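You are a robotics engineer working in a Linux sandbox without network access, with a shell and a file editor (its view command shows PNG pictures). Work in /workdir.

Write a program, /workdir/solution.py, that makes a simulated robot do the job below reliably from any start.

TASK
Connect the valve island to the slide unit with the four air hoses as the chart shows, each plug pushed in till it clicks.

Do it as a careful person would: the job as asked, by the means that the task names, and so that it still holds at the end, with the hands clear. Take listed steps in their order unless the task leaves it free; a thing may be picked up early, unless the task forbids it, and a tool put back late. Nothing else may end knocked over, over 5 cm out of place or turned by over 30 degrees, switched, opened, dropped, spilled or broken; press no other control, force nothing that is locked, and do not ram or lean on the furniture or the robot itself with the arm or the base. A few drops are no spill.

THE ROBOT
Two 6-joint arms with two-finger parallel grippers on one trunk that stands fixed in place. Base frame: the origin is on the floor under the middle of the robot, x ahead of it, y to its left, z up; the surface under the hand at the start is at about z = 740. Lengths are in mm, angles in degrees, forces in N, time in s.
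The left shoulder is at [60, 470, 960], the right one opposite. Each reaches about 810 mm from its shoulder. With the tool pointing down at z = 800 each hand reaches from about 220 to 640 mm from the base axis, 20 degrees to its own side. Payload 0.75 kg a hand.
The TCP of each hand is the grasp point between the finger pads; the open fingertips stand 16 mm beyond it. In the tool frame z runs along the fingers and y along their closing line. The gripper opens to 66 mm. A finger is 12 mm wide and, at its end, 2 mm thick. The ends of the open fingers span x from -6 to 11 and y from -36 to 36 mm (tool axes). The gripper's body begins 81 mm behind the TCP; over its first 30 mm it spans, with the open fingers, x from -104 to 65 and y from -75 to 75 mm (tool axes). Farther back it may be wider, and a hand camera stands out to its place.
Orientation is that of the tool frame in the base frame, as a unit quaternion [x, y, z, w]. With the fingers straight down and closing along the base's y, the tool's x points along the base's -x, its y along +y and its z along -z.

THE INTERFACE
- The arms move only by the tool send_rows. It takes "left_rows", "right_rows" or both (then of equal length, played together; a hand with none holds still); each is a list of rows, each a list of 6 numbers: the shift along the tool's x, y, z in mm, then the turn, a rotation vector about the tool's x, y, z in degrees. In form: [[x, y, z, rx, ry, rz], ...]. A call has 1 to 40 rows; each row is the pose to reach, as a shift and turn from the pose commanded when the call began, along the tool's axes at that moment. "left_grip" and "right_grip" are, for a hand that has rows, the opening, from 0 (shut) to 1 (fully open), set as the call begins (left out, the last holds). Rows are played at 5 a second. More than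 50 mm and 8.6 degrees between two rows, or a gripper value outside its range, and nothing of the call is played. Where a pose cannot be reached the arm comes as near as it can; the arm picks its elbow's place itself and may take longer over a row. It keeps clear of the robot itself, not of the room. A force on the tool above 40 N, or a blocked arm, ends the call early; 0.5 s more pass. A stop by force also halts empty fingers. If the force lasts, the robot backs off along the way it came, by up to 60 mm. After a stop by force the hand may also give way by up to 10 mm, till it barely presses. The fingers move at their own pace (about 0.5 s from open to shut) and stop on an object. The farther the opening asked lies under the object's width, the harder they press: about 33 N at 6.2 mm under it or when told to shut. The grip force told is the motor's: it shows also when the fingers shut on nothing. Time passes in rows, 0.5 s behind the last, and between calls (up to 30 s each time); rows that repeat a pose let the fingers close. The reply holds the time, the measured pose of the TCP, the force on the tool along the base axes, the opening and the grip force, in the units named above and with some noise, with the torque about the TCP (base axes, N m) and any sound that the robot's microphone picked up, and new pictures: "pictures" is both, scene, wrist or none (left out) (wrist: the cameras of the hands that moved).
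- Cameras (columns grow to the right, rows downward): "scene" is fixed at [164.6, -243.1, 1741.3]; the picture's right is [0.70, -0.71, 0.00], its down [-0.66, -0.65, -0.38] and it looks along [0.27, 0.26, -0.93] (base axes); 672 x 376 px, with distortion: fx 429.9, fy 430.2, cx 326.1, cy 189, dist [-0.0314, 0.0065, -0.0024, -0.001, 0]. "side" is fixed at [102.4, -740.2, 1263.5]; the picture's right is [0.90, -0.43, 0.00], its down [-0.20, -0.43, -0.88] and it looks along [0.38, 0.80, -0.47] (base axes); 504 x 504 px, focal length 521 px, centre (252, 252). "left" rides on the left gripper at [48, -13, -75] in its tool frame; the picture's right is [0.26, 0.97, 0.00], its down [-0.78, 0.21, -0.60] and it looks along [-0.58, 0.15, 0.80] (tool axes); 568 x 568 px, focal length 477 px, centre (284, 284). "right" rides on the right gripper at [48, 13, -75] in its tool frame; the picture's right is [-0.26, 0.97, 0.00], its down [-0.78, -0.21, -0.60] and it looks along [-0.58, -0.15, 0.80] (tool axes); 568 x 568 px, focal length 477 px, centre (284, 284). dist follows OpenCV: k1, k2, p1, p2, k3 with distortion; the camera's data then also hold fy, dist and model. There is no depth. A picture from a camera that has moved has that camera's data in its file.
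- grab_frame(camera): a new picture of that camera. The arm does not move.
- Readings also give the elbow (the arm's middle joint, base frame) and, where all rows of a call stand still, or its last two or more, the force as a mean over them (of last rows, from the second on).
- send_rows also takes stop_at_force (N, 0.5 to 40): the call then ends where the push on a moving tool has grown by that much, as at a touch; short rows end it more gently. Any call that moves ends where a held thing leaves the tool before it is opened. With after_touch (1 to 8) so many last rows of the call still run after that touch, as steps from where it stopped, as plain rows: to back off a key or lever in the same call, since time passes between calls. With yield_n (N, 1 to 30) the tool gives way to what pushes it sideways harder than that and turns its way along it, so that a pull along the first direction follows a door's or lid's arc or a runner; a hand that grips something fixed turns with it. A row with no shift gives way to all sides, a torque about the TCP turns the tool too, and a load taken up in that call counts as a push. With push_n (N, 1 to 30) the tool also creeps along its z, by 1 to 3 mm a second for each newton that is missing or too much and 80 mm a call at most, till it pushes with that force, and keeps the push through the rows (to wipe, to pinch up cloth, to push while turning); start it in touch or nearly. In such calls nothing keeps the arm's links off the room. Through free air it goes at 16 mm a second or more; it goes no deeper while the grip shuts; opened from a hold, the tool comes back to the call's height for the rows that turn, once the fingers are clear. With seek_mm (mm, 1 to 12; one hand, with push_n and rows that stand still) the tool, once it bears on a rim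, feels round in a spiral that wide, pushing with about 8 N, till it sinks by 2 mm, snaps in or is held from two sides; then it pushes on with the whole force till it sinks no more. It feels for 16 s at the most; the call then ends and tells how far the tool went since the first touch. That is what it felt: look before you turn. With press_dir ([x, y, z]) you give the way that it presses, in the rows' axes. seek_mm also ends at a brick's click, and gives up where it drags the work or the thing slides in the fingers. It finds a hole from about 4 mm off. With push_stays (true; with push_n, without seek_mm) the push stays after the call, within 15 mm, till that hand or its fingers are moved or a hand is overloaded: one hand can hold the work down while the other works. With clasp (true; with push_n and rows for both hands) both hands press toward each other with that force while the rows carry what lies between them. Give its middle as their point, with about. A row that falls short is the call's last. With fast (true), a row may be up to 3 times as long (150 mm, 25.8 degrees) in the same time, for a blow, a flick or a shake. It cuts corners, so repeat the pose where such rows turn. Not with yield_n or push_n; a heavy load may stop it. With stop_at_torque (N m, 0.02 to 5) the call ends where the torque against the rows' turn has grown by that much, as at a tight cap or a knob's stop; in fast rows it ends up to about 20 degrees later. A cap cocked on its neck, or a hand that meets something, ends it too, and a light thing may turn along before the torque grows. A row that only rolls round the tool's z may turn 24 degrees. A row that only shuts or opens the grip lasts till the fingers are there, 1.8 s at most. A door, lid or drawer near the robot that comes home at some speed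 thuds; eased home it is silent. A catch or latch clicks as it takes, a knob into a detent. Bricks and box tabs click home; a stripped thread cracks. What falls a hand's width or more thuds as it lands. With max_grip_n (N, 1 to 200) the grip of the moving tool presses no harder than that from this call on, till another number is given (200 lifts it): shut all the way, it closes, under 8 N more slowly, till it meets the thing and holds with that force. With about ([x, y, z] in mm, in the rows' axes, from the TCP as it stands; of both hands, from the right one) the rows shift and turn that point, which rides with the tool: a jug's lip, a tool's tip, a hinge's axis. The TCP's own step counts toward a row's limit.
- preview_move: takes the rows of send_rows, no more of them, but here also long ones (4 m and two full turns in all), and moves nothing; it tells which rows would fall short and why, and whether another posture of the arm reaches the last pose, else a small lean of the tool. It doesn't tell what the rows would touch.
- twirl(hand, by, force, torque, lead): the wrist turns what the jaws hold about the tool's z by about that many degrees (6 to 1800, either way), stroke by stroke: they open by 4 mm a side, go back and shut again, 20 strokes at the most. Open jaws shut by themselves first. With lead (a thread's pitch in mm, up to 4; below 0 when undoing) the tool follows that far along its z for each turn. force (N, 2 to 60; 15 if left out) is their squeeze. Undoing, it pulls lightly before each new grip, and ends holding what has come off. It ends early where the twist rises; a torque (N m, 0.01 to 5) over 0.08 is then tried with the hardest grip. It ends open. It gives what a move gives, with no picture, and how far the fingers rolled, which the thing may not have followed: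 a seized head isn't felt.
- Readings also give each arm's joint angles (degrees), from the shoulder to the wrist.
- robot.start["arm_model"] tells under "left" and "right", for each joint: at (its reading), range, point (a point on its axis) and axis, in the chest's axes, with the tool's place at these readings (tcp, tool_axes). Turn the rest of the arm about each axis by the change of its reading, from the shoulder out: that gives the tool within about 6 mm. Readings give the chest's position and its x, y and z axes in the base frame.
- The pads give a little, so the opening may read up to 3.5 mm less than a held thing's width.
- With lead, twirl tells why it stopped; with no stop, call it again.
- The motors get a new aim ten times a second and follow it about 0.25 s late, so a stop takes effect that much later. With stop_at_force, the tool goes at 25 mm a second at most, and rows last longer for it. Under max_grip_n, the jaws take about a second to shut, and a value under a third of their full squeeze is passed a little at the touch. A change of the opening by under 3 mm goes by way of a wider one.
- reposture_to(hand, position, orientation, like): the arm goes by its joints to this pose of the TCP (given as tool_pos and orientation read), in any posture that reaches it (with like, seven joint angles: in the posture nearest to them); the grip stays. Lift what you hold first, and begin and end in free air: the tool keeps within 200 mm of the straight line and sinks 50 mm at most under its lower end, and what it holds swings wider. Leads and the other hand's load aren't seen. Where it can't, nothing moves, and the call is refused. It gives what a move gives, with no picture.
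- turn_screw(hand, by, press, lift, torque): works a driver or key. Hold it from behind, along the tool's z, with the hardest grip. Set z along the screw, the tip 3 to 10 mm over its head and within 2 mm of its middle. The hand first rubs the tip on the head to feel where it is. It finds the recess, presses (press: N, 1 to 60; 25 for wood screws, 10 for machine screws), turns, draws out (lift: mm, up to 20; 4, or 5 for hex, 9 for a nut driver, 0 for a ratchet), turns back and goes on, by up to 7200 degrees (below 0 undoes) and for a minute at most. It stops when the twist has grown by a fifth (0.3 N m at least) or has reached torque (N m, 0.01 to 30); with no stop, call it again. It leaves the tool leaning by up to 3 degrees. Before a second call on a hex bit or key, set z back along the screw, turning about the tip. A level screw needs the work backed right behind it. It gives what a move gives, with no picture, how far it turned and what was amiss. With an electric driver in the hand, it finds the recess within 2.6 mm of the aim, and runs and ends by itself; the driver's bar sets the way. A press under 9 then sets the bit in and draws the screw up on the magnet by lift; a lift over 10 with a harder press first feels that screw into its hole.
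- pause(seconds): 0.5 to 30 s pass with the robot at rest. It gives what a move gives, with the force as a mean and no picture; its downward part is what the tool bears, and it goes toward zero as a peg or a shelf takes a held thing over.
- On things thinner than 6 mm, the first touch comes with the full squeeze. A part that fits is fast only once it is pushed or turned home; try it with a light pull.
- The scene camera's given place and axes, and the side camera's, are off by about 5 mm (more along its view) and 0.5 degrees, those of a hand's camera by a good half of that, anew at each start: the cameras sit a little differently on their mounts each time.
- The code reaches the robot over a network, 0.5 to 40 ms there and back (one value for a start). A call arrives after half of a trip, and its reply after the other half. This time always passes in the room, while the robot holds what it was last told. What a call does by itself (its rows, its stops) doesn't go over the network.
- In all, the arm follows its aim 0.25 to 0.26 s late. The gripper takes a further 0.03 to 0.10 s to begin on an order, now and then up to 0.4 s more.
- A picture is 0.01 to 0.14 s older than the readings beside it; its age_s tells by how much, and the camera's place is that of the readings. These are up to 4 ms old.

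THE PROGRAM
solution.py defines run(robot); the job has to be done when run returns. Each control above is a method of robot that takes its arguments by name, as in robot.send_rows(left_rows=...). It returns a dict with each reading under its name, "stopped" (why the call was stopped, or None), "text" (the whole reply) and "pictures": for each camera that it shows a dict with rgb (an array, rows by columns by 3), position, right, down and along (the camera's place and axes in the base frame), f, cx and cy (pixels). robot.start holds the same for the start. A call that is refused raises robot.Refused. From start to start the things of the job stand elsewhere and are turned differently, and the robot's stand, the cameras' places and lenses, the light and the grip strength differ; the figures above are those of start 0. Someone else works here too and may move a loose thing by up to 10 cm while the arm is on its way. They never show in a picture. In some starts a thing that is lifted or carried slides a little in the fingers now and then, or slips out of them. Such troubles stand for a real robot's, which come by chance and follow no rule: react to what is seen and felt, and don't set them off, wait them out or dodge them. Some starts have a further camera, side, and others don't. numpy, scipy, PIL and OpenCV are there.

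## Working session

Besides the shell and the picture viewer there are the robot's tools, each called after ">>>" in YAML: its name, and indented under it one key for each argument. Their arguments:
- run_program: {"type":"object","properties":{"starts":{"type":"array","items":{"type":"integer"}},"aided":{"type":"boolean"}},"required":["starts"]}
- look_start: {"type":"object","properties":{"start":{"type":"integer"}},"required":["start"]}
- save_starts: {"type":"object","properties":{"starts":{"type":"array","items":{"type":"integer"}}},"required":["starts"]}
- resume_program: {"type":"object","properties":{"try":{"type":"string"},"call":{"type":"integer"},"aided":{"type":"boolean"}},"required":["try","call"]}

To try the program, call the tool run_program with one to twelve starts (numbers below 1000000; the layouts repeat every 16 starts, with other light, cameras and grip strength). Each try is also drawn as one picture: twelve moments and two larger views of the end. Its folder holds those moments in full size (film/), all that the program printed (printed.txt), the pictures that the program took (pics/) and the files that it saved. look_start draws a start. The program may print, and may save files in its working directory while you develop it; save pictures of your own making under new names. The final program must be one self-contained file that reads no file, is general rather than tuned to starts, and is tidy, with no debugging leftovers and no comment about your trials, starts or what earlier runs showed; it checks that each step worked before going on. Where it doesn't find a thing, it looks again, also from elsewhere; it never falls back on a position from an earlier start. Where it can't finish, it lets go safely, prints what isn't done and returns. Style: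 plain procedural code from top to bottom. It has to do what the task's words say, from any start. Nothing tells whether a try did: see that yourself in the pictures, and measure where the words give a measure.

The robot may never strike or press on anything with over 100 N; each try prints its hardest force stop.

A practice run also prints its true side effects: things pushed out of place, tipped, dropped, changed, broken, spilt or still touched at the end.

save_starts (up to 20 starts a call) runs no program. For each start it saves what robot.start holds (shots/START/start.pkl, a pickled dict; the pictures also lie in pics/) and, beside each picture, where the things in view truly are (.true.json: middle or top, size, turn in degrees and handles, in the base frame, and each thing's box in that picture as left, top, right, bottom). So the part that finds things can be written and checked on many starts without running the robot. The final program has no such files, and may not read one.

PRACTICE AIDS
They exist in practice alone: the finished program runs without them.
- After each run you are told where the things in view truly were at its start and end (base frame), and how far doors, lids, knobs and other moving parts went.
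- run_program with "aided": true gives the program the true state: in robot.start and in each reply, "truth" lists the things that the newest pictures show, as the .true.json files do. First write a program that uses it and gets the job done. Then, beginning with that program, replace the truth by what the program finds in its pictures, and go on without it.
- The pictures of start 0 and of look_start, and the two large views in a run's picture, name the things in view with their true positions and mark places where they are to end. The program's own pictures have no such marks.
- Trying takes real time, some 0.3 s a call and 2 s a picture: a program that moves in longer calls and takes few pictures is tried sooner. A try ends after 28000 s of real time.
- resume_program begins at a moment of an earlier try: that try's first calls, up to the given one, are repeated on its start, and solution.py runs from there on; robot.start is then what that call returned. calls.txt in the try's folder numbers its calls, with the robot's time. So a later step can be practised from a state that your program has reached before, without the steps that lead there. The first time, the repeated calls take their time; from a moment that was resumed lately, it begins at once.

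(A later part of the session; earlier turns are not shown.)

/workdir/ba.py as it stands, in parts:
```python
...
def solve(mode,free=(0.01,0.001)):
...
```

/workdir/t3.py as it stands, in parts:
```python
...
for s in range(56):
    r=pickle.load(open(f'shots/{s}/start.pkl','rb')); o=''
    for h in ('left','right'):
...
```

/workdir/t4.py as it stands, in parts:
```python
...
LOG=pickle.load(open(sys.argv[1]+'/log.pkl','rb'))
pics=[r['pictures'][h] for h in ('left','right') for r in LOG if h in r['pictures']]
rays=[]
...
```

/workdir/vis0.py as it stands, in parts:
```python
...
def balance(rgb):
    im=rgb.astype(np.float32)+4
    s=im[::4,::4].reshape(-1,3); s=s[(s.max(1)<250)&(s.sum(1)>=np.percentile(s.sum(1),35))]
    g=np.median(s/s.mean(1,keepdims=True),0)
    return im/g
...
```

```bash
cd /workdir; cat > kin0.py <<'E'
import numpy as np
from scipy.spatial.transform import Rotation as Rot
USE=[0,1,3,4,5,6]
def chain(m,q):
    R=np.eye(3);t=np.zeros(3);A=[];P=[]
    for j,qi in zip(USE,q):
        a=np.array(m['axis'][j]);p=np.array(m['point'][j]);a=a/np.linalg.norm(a)
        A.append(R@a);P.append(R@p+t+[0,0,960])
        Ri=Rot.from_rotvec(a*np.radians(qi-m['at'][j])).as_matrix()
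        t=t+R@(p-Ri@p);R=R@Ri
    return R@m['tcp']+t+[0,0,960],R@np.array(m['tool_axes']).T,np.array(A),np.array(P)
def ik(m,p,R,q):
    q=np.array(q,float)
    for i in range(20):
        p0,R0,A,P=chain(m,q);J=np.r_[np.cross(A,p0-P).T,A.T*200]*np.pi/180
        e=np.r_[p-p0,200*Rot.from_matrix(R@R0.T).as_rotvec()]
        q+=np.linalg.solve(J.T@J+1e-4*np.eye(6),J.T@e)
    return q
E
cat > t5.py <<'E'
import pickle,sys
from kin0 import *
np.set_printoptions(suppress=True,linewidth=200,precision=2)
for run in ('0','18','20'):
  LOG=pickle.load(open(f'runs/005_start{run}/log.pkl','rb'))
  src=open(f'runs/005_start{run}/solution.py').read(); ns={}; exec(src,ns)
  class Fake:
    start=LOG[0]; n=0; calls=[]
    def send_rows(s,**k): s.n+=1; s.calls.append(k); return LOG[s.n]
  import io,contextlib,os
  os.chdir('/tmp'); fk=Fake()
  with contextlib.redirect_stdout(io.StringIO()): ns['run'](fk)
  os.chdir('/workdir')
  for h in ('left','right'):
    m=LOG[0]['arm_model'][h]; p=np.array(LOG[0][h+'_tool_pos']); R=np.diag([-1.,1,-1]); qprev=np.array(LOG[0][h+'_joint angles'])[USE]
    E=[];D=[];JI=[];G=[]
    for k,r in zip(fk.calls,LOG[1:]):
        if h+'_rows' not in k: continue
        row=np.array(k[h+'_rows'][-1]); pb,Rb=p,R
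        prev=np.array(k[h+'_rows'][-4]); 
        p=p+R@row[:3]; R=R@Rot.from_rotvec(np.radians(row[3:])).as_matrix()
        qm=np.array(r[h+'_joint angles'])[USE]; qc=ik(m,p,R,qm)
        qb=ik(m,pb+Rb@prev[:3],Rb@Rot.from_rotvec(np.radians(prev[3:])).as_matrix(),qm)
        p0,R0,A,P=chain(m,qm);J=np.r_[np.cross(A,p0-P).T,A.T]*np.pi/180
        E.append(qc-qm);D.append(qc-qb);JI.append(np.linalg.inv(J)[:,:3])
        M=[(0.8,(P[1]+P[2])/2,1),(0.7,(P[2]+P[4])/2,2),(0.9,P[4]+90*R0[:,2],5)]
        G.append([sum(A[j]@np.cross(c-P[j],[0,0,-9.81*mm])/1000 for mm,c,kk in M if j<=kk) for j in range(6)])
    E,D,JI,G=map(np.array,(E,D,JI,G)); n=len(E)
    S=np.tanh(D/0.3)
    A=np.concatenate([JI,S[:,:,None]*np.eye(6),G[:,:,None]*np.eye(6)[:,1:5]],2)
    co=np.linalg.lstsq(A.reshape(-1,13),E.ravel(),rcond=None)[0]
    print(run,h,'p0',co[:3],'fric',co[3:9],'sag',co[9:],'res',(E-A@co).std(0))
    if run=='0' and h=='left':
        for e,d in list(zip(E-JI@co[:3],D))[:14]: print(e,d)
E
python3 t5.py
```

```text
0 left p0 [ 0.04 -1.21 -5.53] fric [0.01 0.58 0.32 0.17 0.14 0.12] sag [-0.12 -0.05 -0.02 -0.86] res [0.19 0.35 0.42 0.16 0.28 0.18]
[-0.02  0.17 -0.23  0.07  0.46 -0.02] [ -4.4    2.12  -0.37   1.93   1.84 -12.06]
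[-0.18 -0.28 -0.31 -0.14 -0.14  0.14] [ 5.74  4.57 -5.06 -9.72  1.32 10.52]
[ 0.09 -0.89 -0.68  0.25  0.33  0.02] [-4.69  0.68 -1.52  5.61  6.35 -2.97]
[ 0.16 -0.96 -0.06 -0.17 -0.06  0.41] [  4.49  -1.01   4.31 -10.2   -1.43   9.44]
[-0.11 -0.77  0.08 -0.13 -0.39  0.02] [ 4.97 -0.09  0.89 -0.62 -1.06  6.19]
[-0.22 -0.08 -0.66  0.2   0.21 -0.03] [ -1.34  11.64 -20.48   1.21  10.85  -2.81]
[-0.41 -1.39  0.07  0.05  0.41 -0.21] [-3.84 -4.15  5.58  1.81 -0.01 -4.49]
[-0.23 -0.98 -0.77 -0.45 -0.19 -0.16] [ 0.5   0.27 -2.17 -7.07 -2.77  4.37]
[-0.17 -0.4   0.05 -0.08  0.01  0.13] [-3.12  0.72  3.25  8.98  0.37 -6.08]
[-0.17 -0.06 -0.95 -0.23  0.45  0.22] [  4.11   8.4  -13.67  -3.96  10.37   1.79]
[-0.09  0.04 -0.14  0.35 -0.3  -0.12] [-1.75  0.55  2.45  6.68 -5.6   0.22]
[ 0.   -0.81  0.5  -0.43 -0.4   0.16] [-1.26  0.79 -4.39 -2.71  3.03 -2.03]
[-0.13 -0.48 -0.09  0.21 -0.05 -0.11] [-3.05  2.94 -1.74  1.28  1.44 -2.53]
[-0.32 -1.53 -0.23 -0.12 -0.02  0.06] [ 5.12 -2.34  3.16 -3.98 -3.51  6.87]
0 right p0 [-1.21  0.6  -5.39] fric [0.07 0.68 0.43 0.14 0.13 0.11] sag [-0.13 -0.07 -0.63 -0.01] res [0.14 0.21 0.28 0.19 0.25 0.22]
18 left p0 [-3.27 -0.78 -7.88] fric [0.05 0.73 0.55 0.16 0.25 0.18] sag [-0.11 -0.11 -0.42 -0.35] res [0.26 0.38 0.38 0.19 0.29 0.25]
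18 right p0 [-0.66  0.35 -4.72] fric [0.05 0.67 0.41 0.17 0.14 0.13] sag [-0.16 -0.09 -0.34 -0.65] res [0.18 0.28 0.4  0.21 0.26 0.3 ]
20 left p0 [-1.61 -2.19 -7.72] fric [-0.03  0.61  0.29  0.11  0.14  0.17] sag [-0.11 -0.08 -0.52 -0.26] res [0.21 0.39 0.51 0.12 0.26 0.3 ]
20 right p0 [-0.34  0.75 -5.6 ] fric [0.14 0.63 0.46 0.1  0.18 0.13] sag [-0.16 -0.11 -0.88 -0.41] res [0.21 0.24 0.35 0.19 0.27 0.3 ]
```

```bash
cd /workdir; cat kin0.py > solution.py; cat >> solution.py <<'E'
import pickle
np.set_printoptions(suppress=True,linewidth=200,precision=2)
LOG=[]
def orient(yaw,tilt,roll=0):
    return Rot.from_euler('ZXY',[yaw,roll,-tilt],degrees=True).as_matrix()@np.diag([-1.,1,-1])
def run(robot):
    F=open('out.txt','w')
    def P(*a): print(*a,file=F,flush=True)
    r=robot.start; h='left'; m=r['arm_model'][h]
    P(robot.preview_move(left_rows=[[0,0,10,0,0,0]]))
    P(robot.preview_move(left_rows=[[0,0,10,0,0,0],[-400,-300,0,0,0,0]]))
    robot.send_rows(right_rows=[[0,-30*i,0,0,0,0] for i in range(1,8)])
    p=np.array([450,80,810.]);R=orient(0,25,-15)
    r=robot.reposture_to(hand=h,position=list(p),orientation=list(Rot.from_matrix(R).as_quat()))
    P(r['text'])
    def go(ps,tag):
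        nonlocal p,r
        r=robot.send_rows(left_rows=[list(R.T@(a-p))+[0,0,0] for a in ps]); p=np.array(ps[-1])
        qm=np.array(r[h+'_joint angles'])[USE]; Rm=Rot.from_quat(r[h+'_orientation']).as_matrix()
        qc=ik(m,p,R,qm); qm=ik(m,np.array(r[h+'_tool_pos']),Rm,qm)
        P(tag,r['t'],p,r[h+'_tool_pos'],qc-qm,r[h+'_contact_force'])
    go([p],'hold'); go([p]*10,'hold')
    for ax in (2,1,0):
        for d in [1.5]*7+[-1.5]*12+[1.5]*5:
            go([p+np.eye(3)[ax]*d],'xyz'[ax])
    p0=p.copy()
    for k in range(6):
        t=p0+np.random.default_rng(k).uniform(-3,3,3)
        go([t+np.array([0.5,0.4,1])*a for a in (8,8,-7,-7,6,6,-5,-5,4,4,-3,-3,2,-1,0)],'dither')
E
```

```text
(no output)
```

>>> run_program:
  starts: [0]
  aided: true

```text
start 0: the program ran to its end; ended at 80 s after 84 calls; force stops 0; side effects: none; picture: runs/006_start0/film.png
truly, at the start (base frame, mm): blue air hose middle [425.0, 57.0, 743.0]; blue plug middle [388.0, 349.0, 746.0], turned -172.0 degrees; blue plug middle [489.0, -231.0, 746.0], turned -153.0 degrees; yellow air hose middle [276.0, -18.0, 743.0]; yellow plug middle [282.0, 279.0, 746.0], turned 175.0 degrees; yellow plug middle [271.0, -316.0, 746.0], turned 175.0 degrees; red air hose middle [487.0, 20.0, 743.0]; red plug middle [532.0, 314.0, 746.0], turned 166.0 degrees; red plug middle [428.0, -271.0, 746.0], turned 171.0 degrees; green air hose middle [327.0, -20.0, 743.0]; green plug middle [326.0, 278.0, 746.0], turned 176.0 degrees; green plug middle [328.0, -317.0, 746.0], turned 177.0 degrees
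truly, at the end (base frame, mm): blue air hose middle [425.0, 57.0, 743.0]; blue plug middle [388.0, 349.0, 746.0], turned -172.0 degrees; blue plug middle [489.0, -231.0, 746.0], turned -153.0 degrees; yellow air hose middle [276.0, -18.0, 743.0]; yellow plug middle [282.0, 279.0, 746.0], turned 175.0 degrees; yellow plug middle [271.0, -316.0, 746.0], turned 175.0 degrees; red air hose middle [487.0, 20.0, 743.0]; red plug middle [532.0, 314.0, 746.0], turned 166.0 degrees; red plug middle [428.0, -271.0, 746.0], turned 171.0 degrees; green air hose middle [327.0, -20.0, 743.0]; green plug middle [326.0, 278.0, 746.0], turned 176.0 degrees; green plug middle [328.0, -317.0, 746.0], turned 177.0 degrees; hose chart middle [742.0, -109.0, 873.0], turned -101.0 degrees
```

```bash
cd /workdir; cat $(ls -d runs/*_start0 | tail -1)/out.txt | grep -v '^right_\|^chest' | cut -c1-600
```

```text
{'stopped': None, 'text': 'every row is in reach', 'every row is in reach': '', 'truth': [{'name': 'blue air hose', 'centre': [425.0, 57.0, 743.0], 'corners': [[484.0, -209.0, 746.0], [392.0, 327.0, 746.0], [392.0, 327.0, 746.0], [484.0, -209.0, 746.0]], 'top_z': 746.0}, {'name': 'blue plug', 'centre': [388.0, 349.0, 746.0], 'size': [13.0, 15.0, 47.0], 'yaw': -172.0, 'tilt': 90, 'foot_top_z': [740.0, 753.0]}, {'name': 'blue plug', 'centre': [489.0, -231.0, 746.0], 'size': [13.0, 15.0, 47.0], 'yaw': -153.0, 'tilt': 90, 'foot_top_z': [740.0, 753.0]}, {'name': 'yellow air hose', 'centre': [276.0,
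{'stopped': None, 'text': 'left hand would fall short: row 2 (row 2: the arm is stretched; short by 403.0 mm and 0.0 degrees; no clear posture reaches the last pose from here)', 'left hand would fall short': 'row 2 (row 2: the arm is stretched; short by 403.0 mm and 0.0 degrees; no clear posture reaches the last pose from here)', 'truth': [{'name': 'blue air hose', 'centre': [425.0, 57.0, 743.0], 'corners': [[484.0, -209.0, 746.0], [392.0, 327.0, 746.0], [392.0, 327.0, 746.0], [484.0, -209.0, 746.0]], 'top_z': 746.0}, {'name': 'blue plug', 'centre': [388.0, 349.0, 746.0], 'size': [13.0, 15.0, 
t: 4.0
left_tool_pos: [448.1, 80.6, 806.3]
left_orientation: [-0.028, 0.97, -0.124, 0.208]
left_contact_force: [0.6, -0.6, 1.3]
left_wrist_torque: [0.09, 0.04, 0.04]
left_width: 66.0
left_grip_force: 0.0
left_joint angles: [48.4, 36.0, 0.0, 92.2, -20.3, 26.7, 67.8]
left_elbow: [205.8, 305.0, 1169.8]
hold 4.7 [450.  80. 810.] [448.1, 80.7, 806.1] [ 0.01 -0.39  0.17 -1.12 -0.47  1.  ] [0.7, -1.1, 0.6]
hold 7.2 [450.  80. 810.] [447.7, 80.8, 805.5] [-0.05 -0.44  0.14 -0.91 -0.52  0.77] [0.0, -0.5, 0.6]
z 8.0 [450.   80.  811.5] [447.4, 81.2, 805.0] [-0.01 -0.61  0.03 -0.97 -0.29  0.8 ] [0.0, -0.1, -0.1]
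z 8.7 [450.  80. 813.] [447.3, 81.3, 804.6] [-0.03 -0.84  0.03 -0.73 -0.17  0.67] [-0.2, 0.1, 0.5]
z 9.4 [450.   80.  814.5] [446.9, 81.6, 804.3] [-0.   -0.99 -0.06 -0.85 -0.    0.75] [0.3, -0.3, 0.3]
z 10.1 [450.  80. 816.] [446.7, 82.2, 804.1] [ 0.   -1.18 -0.03 -0.76 -0.1   0.68] [-0.8, 0.2, 0.4]
z 10.8 [450.   80.  817.5] [446.3, 82.6, 803.9] [ 0.   -1.33 -0.08 -0.74 -0.06  0.64] [1.2, -0.2, -0.8]
z 11.6 [450.  80. 819.] [445.6, 83.2, 803.5] [-0.03 -1.49 -0.14 -0.67 -0.11  0.66] [-0.1, -0.1, -1.5]
z 12.3 [450.   80.  820.5] [445.5, 83.4, 803.5] [-0.05 -1.66 -0.16 -0.43 -0.05  0.42] [1.0, -1.7, -1.5]
z 13.0 [450.  80. 819.] [445.4, 83.4, 803.5] [-0.06 -1.48 -0.14 -0.55 -0.23  0.55] [0.6, 0.0, -1.5]
z 13.7 [450.   80.  817.5] [445.5, 83.5, 803.6] [-0.05 -1.29 -0.11 -0.71 -0.43  0.74] [2.1, -1.2, -0.5]
z 14.4 [450.  80. 816.] [445.9, 83.2, 803.8] [-0.01 -1.09 -0.19 -0.78 -0.27  0.82] [0.8, -1.4, -1.4]
z 15.2 [450.   80.  814.5] [446.1, 82.9, 804.0] [-0.03 -0.91 -0.19 -0.72 -0.31  0.66] [1.1, -0.7, 0.3]
z 15.9 [450.  80. 813.] [446.2, 82.8, 803.9] [-0.03 -0.77 -0.12 -0.86 -0.51  0.82] [0.3, 0.3, 0.1]
z 16.6 [450.   80.  811.5] [446.7, 82.3, 804.2] [ 0.02 -0.58 -0.12 -1.06 -0.4   1.14] [0.5, 0.3, 0.4]
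z 17.3 [450.  80. 810.] [447.0, 82.0, 804.3] [ 0.   -0.42 -0.14 -0.95 -0.4   0.94] [-0.3, 0.5, 1.2]
z 18.1 [450.   80.  808.5] [447.0, 82.0, 802.3] [ 0.   -0.48 -0.14 -0.92 -0.34  0.9 ] [-1.5, 1.3, 0.7]
z 18.8 [450.  80. 807.] [447.1, 82.0, 801.5] [ 0.01 -0.41 -0.11 -1.01 -0.43  1.  ] [-0.5, 1.0, 1.0]
z 19.5 [450.   80.  805.5] [447.1, 82.0, 799.5] [ 0.01 -0.47 -0.11 -0.97 -0.37  0.96] [0.0, -0.4, 1.3]
z 20.2 [450.  80. 804.] [447.1, 82.1, 798.0] [ 0.02 -0.46 -0.13 -0.98 -0.36  0.98] [0.6, -0.2, 0.3]
z 20.9 [450.   80.  802.5] [447.2, 82.1, 797.5] [ 0.03 -0.35 -0.09 -1.1  -0.48  1.12] [0.3, 0.2, 0.8]
z 21.6 [450.  80. 804.] [447.1, 82.1, 797.3] [-0.02 -0.58 -0.04 -0.77 -0.46  0.65] [-1.0, 0.6, 1.0]
z 22.4 [450.   80.  805.5] [447.1, 82.1, 797.2] [-0.02 -0.77 -0.06 -0.6  -0.26  0.47] [-1.3, 0.4, 0.2]
z 23.1 [450.  80. 807.] [446.8, 82.4, 796.9] [ 0.02 -0.93 -0.13 -0.79 -0.08  0.75] [-0.1, -0.7, 0.3]
z 23.8 [450.   80.  808.5] [446.7, 82.5, 796.9] [ 0.02 -1.09 -0.19 -0.62  0.12  0.56] [0.1, -0.2, -0.3]
z 24.5 [450.  80. 810.] [446.3, 82.9, 796.7] [ 0.   -1.27 -0.17 -0.57  0.03  0.61] [0.9, -0.8, 0.2]
y 25.2 [450.   81.5 810. ] [446.3, 83.0, 796.7] [-0.05 -1.41  0.12 -0.96 -0.06  0.91] [1.6, -1.3, -0.5]
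y 26.0 [450.  83. 810.] [445.4, 84.7, 795.1] [-0.18 -1.61  0.23 -0.7  -0.4   0.49] [2.1, -2.4, -0.5]
y 26.7 [450.   84.5 810. ] [445.6, 87.7, 793.3] [-0.07 -1.76  0.15 -0.66 -0.41  0.55] [1.5, -1.9, -1.6]
y 27.4 [450.  86. 810.] [445.3, 89.5, 792.1] [-0.09 -1.92  0.26 -0.71 -0.62  0.72] [2.0, -2.5, -1.3]
y 28.3 [450.   87.5 810. ] [445.0, 91.8, 791.0] [-0.06 -1.95  0.03 -0.49 -0.39  0.41] [2.6, -2.5, -1.6]
y 29.1 [450.  89. 810.] [445.7, 92.6, 791.2] [-0.03 -2.    0.07 -0.44 -0.11  0.35] [1.7, -2.7, -1.0]
y 29.8 [450.   90.5 810. ] [444.8, 94.9, 791.0] [-0.04 -1.86 -0.27 -0.27  0.08  0.15] [2.4, -2.3, -3.2]
y 30.5 [450.  89. 810.] [444.8, 94.9, 791.1] [ 0.09 -1.68 -0.59 -0.28  0.24  0.26] [0.6, -1.7, -1.4]
y 31.2 [450.   87.5 810. ] [444.9, 94.8, 791.3] [ 0.21 -1.51 -0.86 -0.31  0.38  0.38] [-0.5, -0.1, -1.5]
y 31.9 [450.  86. 810.] [445.4, 93.8, 792.2] [ 0.26 -1.38 -0.92 -0.12  0.35  0.15] [0.0, 0.7, -1.9]
y 32.7 [450.   84.5 810. ] [446.5, 91.4, 794.7] [ 0.31 -1.2  -0.75 -0.37  0.31  0.45] [-1.6, 0.5, -1.1]
y 33.4 [450.  83. 810.] [446.3, 90.1, 795.6] [ 0.3  -1.   -0.97 -0.22  0.47  0.29] [-0.8, 0.8, -0.6]
y 34.1 [450.   81.5 810. ] [445.3, 89.3, 795.6] [ 0.23 -0.85 -1.24  0.02  0.46  0.01] [-0.6, 1.0, -0.1]
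y 34.8 [450.  80. 810.] [446.3, 86.9, 797.9] [ 0.25 -0.72 -0.98 -0.15  0.25  0.23] [-0.4, 2.0, 0.1]
y 35.5 [450.   78.5 810. ] [445.9, 84.8, 799.1] [ 0.21 -0.54 -1.07 -0.34  0.35  0.22] [-1.6, 1.9, 0.4]
y 36.3 [450.  77. 810.] [446.0, 82.7, 800.8] [ 0.17 -0.35 -1.09 -0.32  0.36  0.29] [-1.6, 1.7, 1.6]
y 37.0 [450.   75.5 810. ] [447.3, 80.9, 802.7] [ 0.22 -0.23 -0.95 -0.13  0.31  0.09] [-2.4, 2.0, 0.4]
y 37.7 [450.  74. 810.] [446.9, 79.1, 801.7] [ 0.15 -0.34 -0.98  0.02  0.42 -0.12] [-1.4, 1.7, 0.0]
y 38.4 [450.   72.5 810. ] [447.6, 78.3, 801.4] [ 0.27 -0.37 -1.   -0.05  0.5   0.04] [-1.5, 1.9, -0.2]
y 39.1 [450.  74. 810.] [447.6, 78.2, 801.5] [ 0.14 -0.54 -0.65 -0.07  0.29 -0.02] [-1.2, 1.5, 0.3]
y 39.9 [450.   75.5 810. ] [447.6, 78.2, 801.4] [ 0.03 -0.71 -0.33 -0.13  0.14  0.06] [-0.5, -0.7, 0.4]
y 40.6 [450.  77. 810.] [447.0, 78.5, 800.8] [-0.07 -0.87 -0.13 -0.34  0.05  0.26] [2.0, -2.0, 0.7]
y 41.3 [450.   78.5 810. ] [447.1, 79.8, 799.8] [-0.14 -1.08  0.08 -0.08 -0.18  0.02] [1.9, -1.8, 0.0]
y 42.0 [450.  80. 810.] [446.1, 81.5, 798.2] [-0.19 -1.22  0.07 -0.28 -0.28  0.02] [1.5, -1.0, -0.1]
x 42.8 [451.5  80.  810. ] [447.3, 82.7, 798.2] [-0.14 -1.08 -0.18 -0.19 -0.25  0.1 ] [0.3, -1.3, 0.2]
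x 43.5 [453.  80. 810.] [447.8, 83.2, 797.9] [-0.19 -0.96 -0.48 -0.   -0.09 -0.14] [-1.2, 1.2, -0.3]
x 44.2 [454.5  80.  810. ] [448.7, 83.4, 798.4] [-0.15 -0.75 -0.81 -0.19  0.25  0.11] [-1.9, 0.8, 0.4]
x 44.9 [456.  80. 810.] [449.8, 83.1, 799.6] [-0.25 -0.59 -0.88  0.05  0.18 -0.16] [-1.3, 1.5, -0.1]
x 45.6 [457.5  80.  810. ] [452.4, 83.1, 800.7] [-0.15 -0.51 -0.83  0.05  0.25 -0.06] [-0.7, 1.5, -0.7]
x 46.3 [459.  80. 810.] [453.0, 82.9, 801.2] [-0.22 -0.35 -1.04  0.04  0.38 -0.14] [-1.7, 1.3, 0.9]
x 47.1 [460.5  80.  810. ] [454.0, 83.0, 802.1] [-0.25 -0.18 -1.16  0.03  0.32 -0.16] [-2.0, 2.1, 0.8]
x 47.8 [459.  80. 810.] [454.6, 82.4, 802.8] [-0.15 -0.37 -0.66 -0.05  0.11  0.06] [-1.3, 0.8, 1.0]
x 48.5 [457.5  80.  810. ] [454.6, 82.4, 802.8] [-0.01 -0.52 -0.36 -0.27  0.01  0.4 ] [0.7, 1.2, 0.2]
x 49.2 [456.  80. 810.] [454.8, 82.7, 802.7] [ 0.14 -0.68 -0.07 -0.4  -0.1   0.45] [0.6, -1.4, 0.9]
x 50.0 [454.5  80.  810. ] [454.0, 84.2, 801.2] [ 0.29 -0.84 -0.04 -0.41 -0.2   0.5 ] [1.7, -1.6, 0.5]
x 50.7 [453.  80. 810.] [451.7, 85.2, 798.9] [ 0.3  -0.97 -0.29 -0.23 -0.01  0.18] [0.7, -1.3, -0.1]
x 51.4 [451.5  80.  810. ] [450.2, 84.1, 798.6] [ 0.2  -1.13 -0.05 -0.22 -0.11  0.1 ] [1.5, -1.5, -0.7]
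x 52.1 [450.  80. 810.] [448.4, 85.3, 796.7] [ 0.3  -1.25 -0.23 -0.31  0.04  0.34] [1.1, -1.9, -0.4]
x 52.8 [448.5  80.  810. ] [447.7, 84.9, 796.5] [ 0.34 -1.39  0.01 -0.42 -0.03  0.48] [1.2, -1.7, -0.3]
x 53.5 [447.  80. 810.] [445.5, 84.7, 795.4] [ 0.21 -1.52 -0.   -0.07 -0.06 -0.04] [1.4, -2.0, -0.8]
x 54.3 [445.5  80.  810. ] [443.2, 85.0, 793.9] [ 0.22 -1.65 -0.02 -0.44 -0.11  0.38] [2.0, -1.9, -0.7]
x 55.0 [444.  80. 810.] [441.7, 85.2, 792.5] [ 0.2  -1.83  0.01 -0.23 -0.07  0.17] [2.5, -1.8, -0.6]
x 55.7 [442.5  80.  810. ] [440.8, 84.8, 792.6] [ 0.23 -1.92  0.21 -0.34 -0.17  0.31] [2.1, -2.4, -0.4]
x 56.4 [444.  80. 810.] [440.4, 85.1, 792.2] [ 0.05 -1.78 -0.15  0.03 -0.11 -0.08] [1.2, -0.7, -1.1]
x 57.1 [445.5  80.  810. ] [440.0, 85.0, 792.2] [-0.05 -1.58 -0.52 -0.17  0.12  0.17] [0.6, -1.2, -1.2]
x 57.9 [447.  80. 810.] [440.8, 85.4, 792.3] [-0.08 -1.45 -0.74 -0.07  0.2   0.04] [0.4, -1.4, -0.7]
x 58.6 [448.5  80.  810. ] [441.9, 85.4, 793.0] [-0.07 -1.29 -0.91 -0.21  0.32  0.26] [-0.3, 0.8, -0.6]
x 59.3 [450.  80. 810.] [443.3, 84.7, 794.3] [-0.15 -1.15 -0.9  -0.06  0.3  -0.05] [-1.6, 1.6, -1.0]
dither 62.8 [450.82  78.62 807.25] [446.1, 83.9, 793.5] [ 0.06 -1.01 -0.77 -0.22  0.25  0.21] [0.5, 0.4, -0.7]
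dither 66.3 [450.07  82.7  807.86] [446.4, 86.1, 795.5] [-0.   -1.11 -0.3  -0.3   0.03  0.28] [0.5, -1.1, -0.5]
dither 69.9 [448.57  78.79 811.89] [443.8, 83.3, 798.0] [-0.04 -1.12 -0.57 -0.12  0.03  0.06] [0.8, 0.2, -0.7]
dither 73.4 [447.51  78.42 811.81] [443.7, 82.1, 798.6] [-0.05 -1.19 -0.32 -0.02 -0.02 -0.24] [-0.1, -0.7, -0.4]
dither 76.9 [452.66  80.07 812.86] [447.8, 85.3, 798.4] [ 0.05 -1.11 -0.67 -0.37  0.07  0.35] [-0.9, 0.1, -0.9]
dither 80.4 [451.83  81.85 810.09] [448.6, 84.4, 798.2] [-0.03 -1.14 -0.19 -0.2   0.08  0.16] [0.5, -1.4, -0.8]
```

```bash
cd /workdir; cat > t6.py <<'E'
import pickle,sys,io,contextlib,os
from kin0 import *
np.set_printoptions(suppress=True,linewidth=200,precision=2)
for run in ('0','18','20'):
  LOG=pickle.load(open(f'runs/005_start{run}/log.pkl','rb'))
  src=open(f'runs/005_start{run}/solution.py').read(); ns={}; exec(src,ns)
  class Fake:
    start=LOG[0]; n=0; calls=[]
    def send_rows(s,**k): s.n+=1; s.calls.append(k); return LOG[s.n]
  os.chdir('/tmp'); fk=Fake()
  with contextlib.redirect_stdout(io.StringIO()): ns['run'](fk)
  os.chdir('/workdir')
  for h in ('left','right'):
    m=LOG[0]['arm_model'][h]; p=np.array(LOG[0][h+'_tool_pos']); R=np.diag([-1.,1,-1])
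    E=[];JI=[];G=[];T=[]
    for k,r in zip(fk.calls,LOG[1:]):
        if h+'_rows' not in k: continue
        row=np.array(k[h+'_rows'][-1])
        p=p+R@row[:3]; R=R@Rot.from_rotvec(np.radians(row[3:])).as_matrix()
        qm=np.array(r[h+'_joint angles'])[USE]; qc=ik(m,p,R,qm)
        p0,R0,A,P=chain(m,qm);J=np.r_[np.cross(A,p0-P).T,A.T]*np.pi/180
        E.append(qc-qm);JI.append(np.linalg.inv(J)[:,:3])
        T.append(-np.cross(A,p0-P)@r[h+'_contact_force']/1000-A@r[h+'_wrist_torque'])
        G.append([[A[j]@np.cross(c-P[j],[0,0,-9.81])/1000*(j<=kk) for c,kk in ((P[2],1),(P[4],2),(P[4]+90*R0[:,2],5))] for j in range(6)])
    E,JI,G,T=map(np.array,(E,JI,G,T)); n=len(E)
    I=np.eye(6)
    A=np.concatenate([JI,T[:,:,None]*I,(G@[0.5,0.5,0.9])[:,:,None]*I[:,1:5]],2)
    co=np.linalg.lstsq(A.reshape(-1,13),E.ravel(),rcond=None)[0]
    print(run,h,'p0',co[:3],'deg/Nm',co[3:9],'sag',co[9:],'res',(E-A@co).std(0),'tau sd',T.std(0))
E
python3 t6.py
```

```text
0 left p0 [-0.43 -0.6  -5.13] deg/Nm [-0.22 -0.1   0.42  0.27 -0.17  0.47] sag [-0.05 -0.08 -0.64 -1.3 ] res [0.19 0.58 0.44 0.21 0.3  0.22] tau sd [0.33 0.37 0.8  0.13 0.5  0.02]
0 right p0 [-1.78 -0.24 -4.77] deg/Nm [ 0.1  -0.05  0.52 -0.19 -0.3   1.68] sag [-0.07 -0.12 -1.08  0.03] res [0.13 0.68 0.28 0.24 0.23 0.25] tau sd [0.29 0.25 0.84 0.13 0.51 0.02]
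18 left p0 [-3.58 -0.25 -7.62] deg/Nm [ 0.04 -0.64  0.56  0.48 -0.3  -0.34] sag [-0.05 -0.14 -0.92 -1.05] res [0.27 0.68 0.45 0.23 0.33 0.31] tau sd [0.3  0.33 0.89 0.08 0.57 0.02]
18 right p0 [-1.03 -0.31 -4.21] deg/Nm [-0.05  0.45  0.53 -0.5  -0.19 -1.09] sag [-0.1  -0.11 -1.02 -0.73] res [0.19 0.68 0.4  0.26 0.27 0.34] tau sd [0.28 0.28 0.79 0.11 0.49 0.02]
20 left p0 [-2.04 -1.94 -7.29] deg/Nm [ 0.32  0.5   0.3   0.29 -0.14  1.74] sag [-0.04 -0.1  -0.83 -0.76] res [0.21 0.63 0.55 0.16 0.28 0.32] tau sd [0.27 0.38 0.81 0.14 0.54 0.02]
20 right p0 [-0.91 -0.24 -4.97] deg/Nm [-0.04  0.3   0.58 -0.32 -0.34  0.54] sag [-0.08 -0.14 -1.19 -0.48] res [0.22 0.63 0.37 0.23 0.27 0.34] tau sd [0.26 0.28 0.79 0.09 0.48 0.02]
```

```bash
cd /workdir; cat > t7.py <<'E'
import pickle,json,numpy as np,cv2
from vis0 import *
C={'blue':(255,100,0),'red':(0,0,255),'green':(0,200,0),'yellow':(0,220,220),'ring':(30,80,140)}
M=np.full((900,1800,3),255,np.uint8)
H=np.zeros((900,900))
for s in range(56):
    d=pickle.load(open(f'shots/{s}/start.pkl','rb'))
    for h in ('left','right'):
        im=balance(d['pictures'][h]['rgb']); b=cv2.GaussianBlur(im,(0,0),0.8)
        hsv=cv2.cvtColor(b/255,cv2.COLOR_RGB2HSV) if b.dtype==np.float32 else cv2.cvtColor((b/255).astype(np.float32),cv2.COLOR_RGB2HSV)
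        for t in json.load(open(f'shots/{s}/pics/000_{h}.true.json'))['things']:
            if 'plug' in t['name'] and 'box' in t:
                l,tp,r,bt=t['box']; p=hsv[max(tp,0):bt,max(l,0):r].reshape(-1,3)
                for hh,ss,v in p[::3]:
                    cv2.circle(M,(int(((hh+30)%360)*5),int(899-ss*880)),0,C[t['name'].split()[0]],-1)
for a in range(0,360,10):
    cv2.putText(M,str((a-30)%360),(a*5,15),0,0.4,(0,0,0)); cv2.line(M,(a*5,20),(a*5,30),(0,0,0))
for a in range(1,10): cv2.putText(M,str(a/10),(1750,int(899-a*88)),0,0.5,(0,0,0))
cv2.imwrite('v/a.png',M)
E
python3 t7.py
```

```text
(no output)
```

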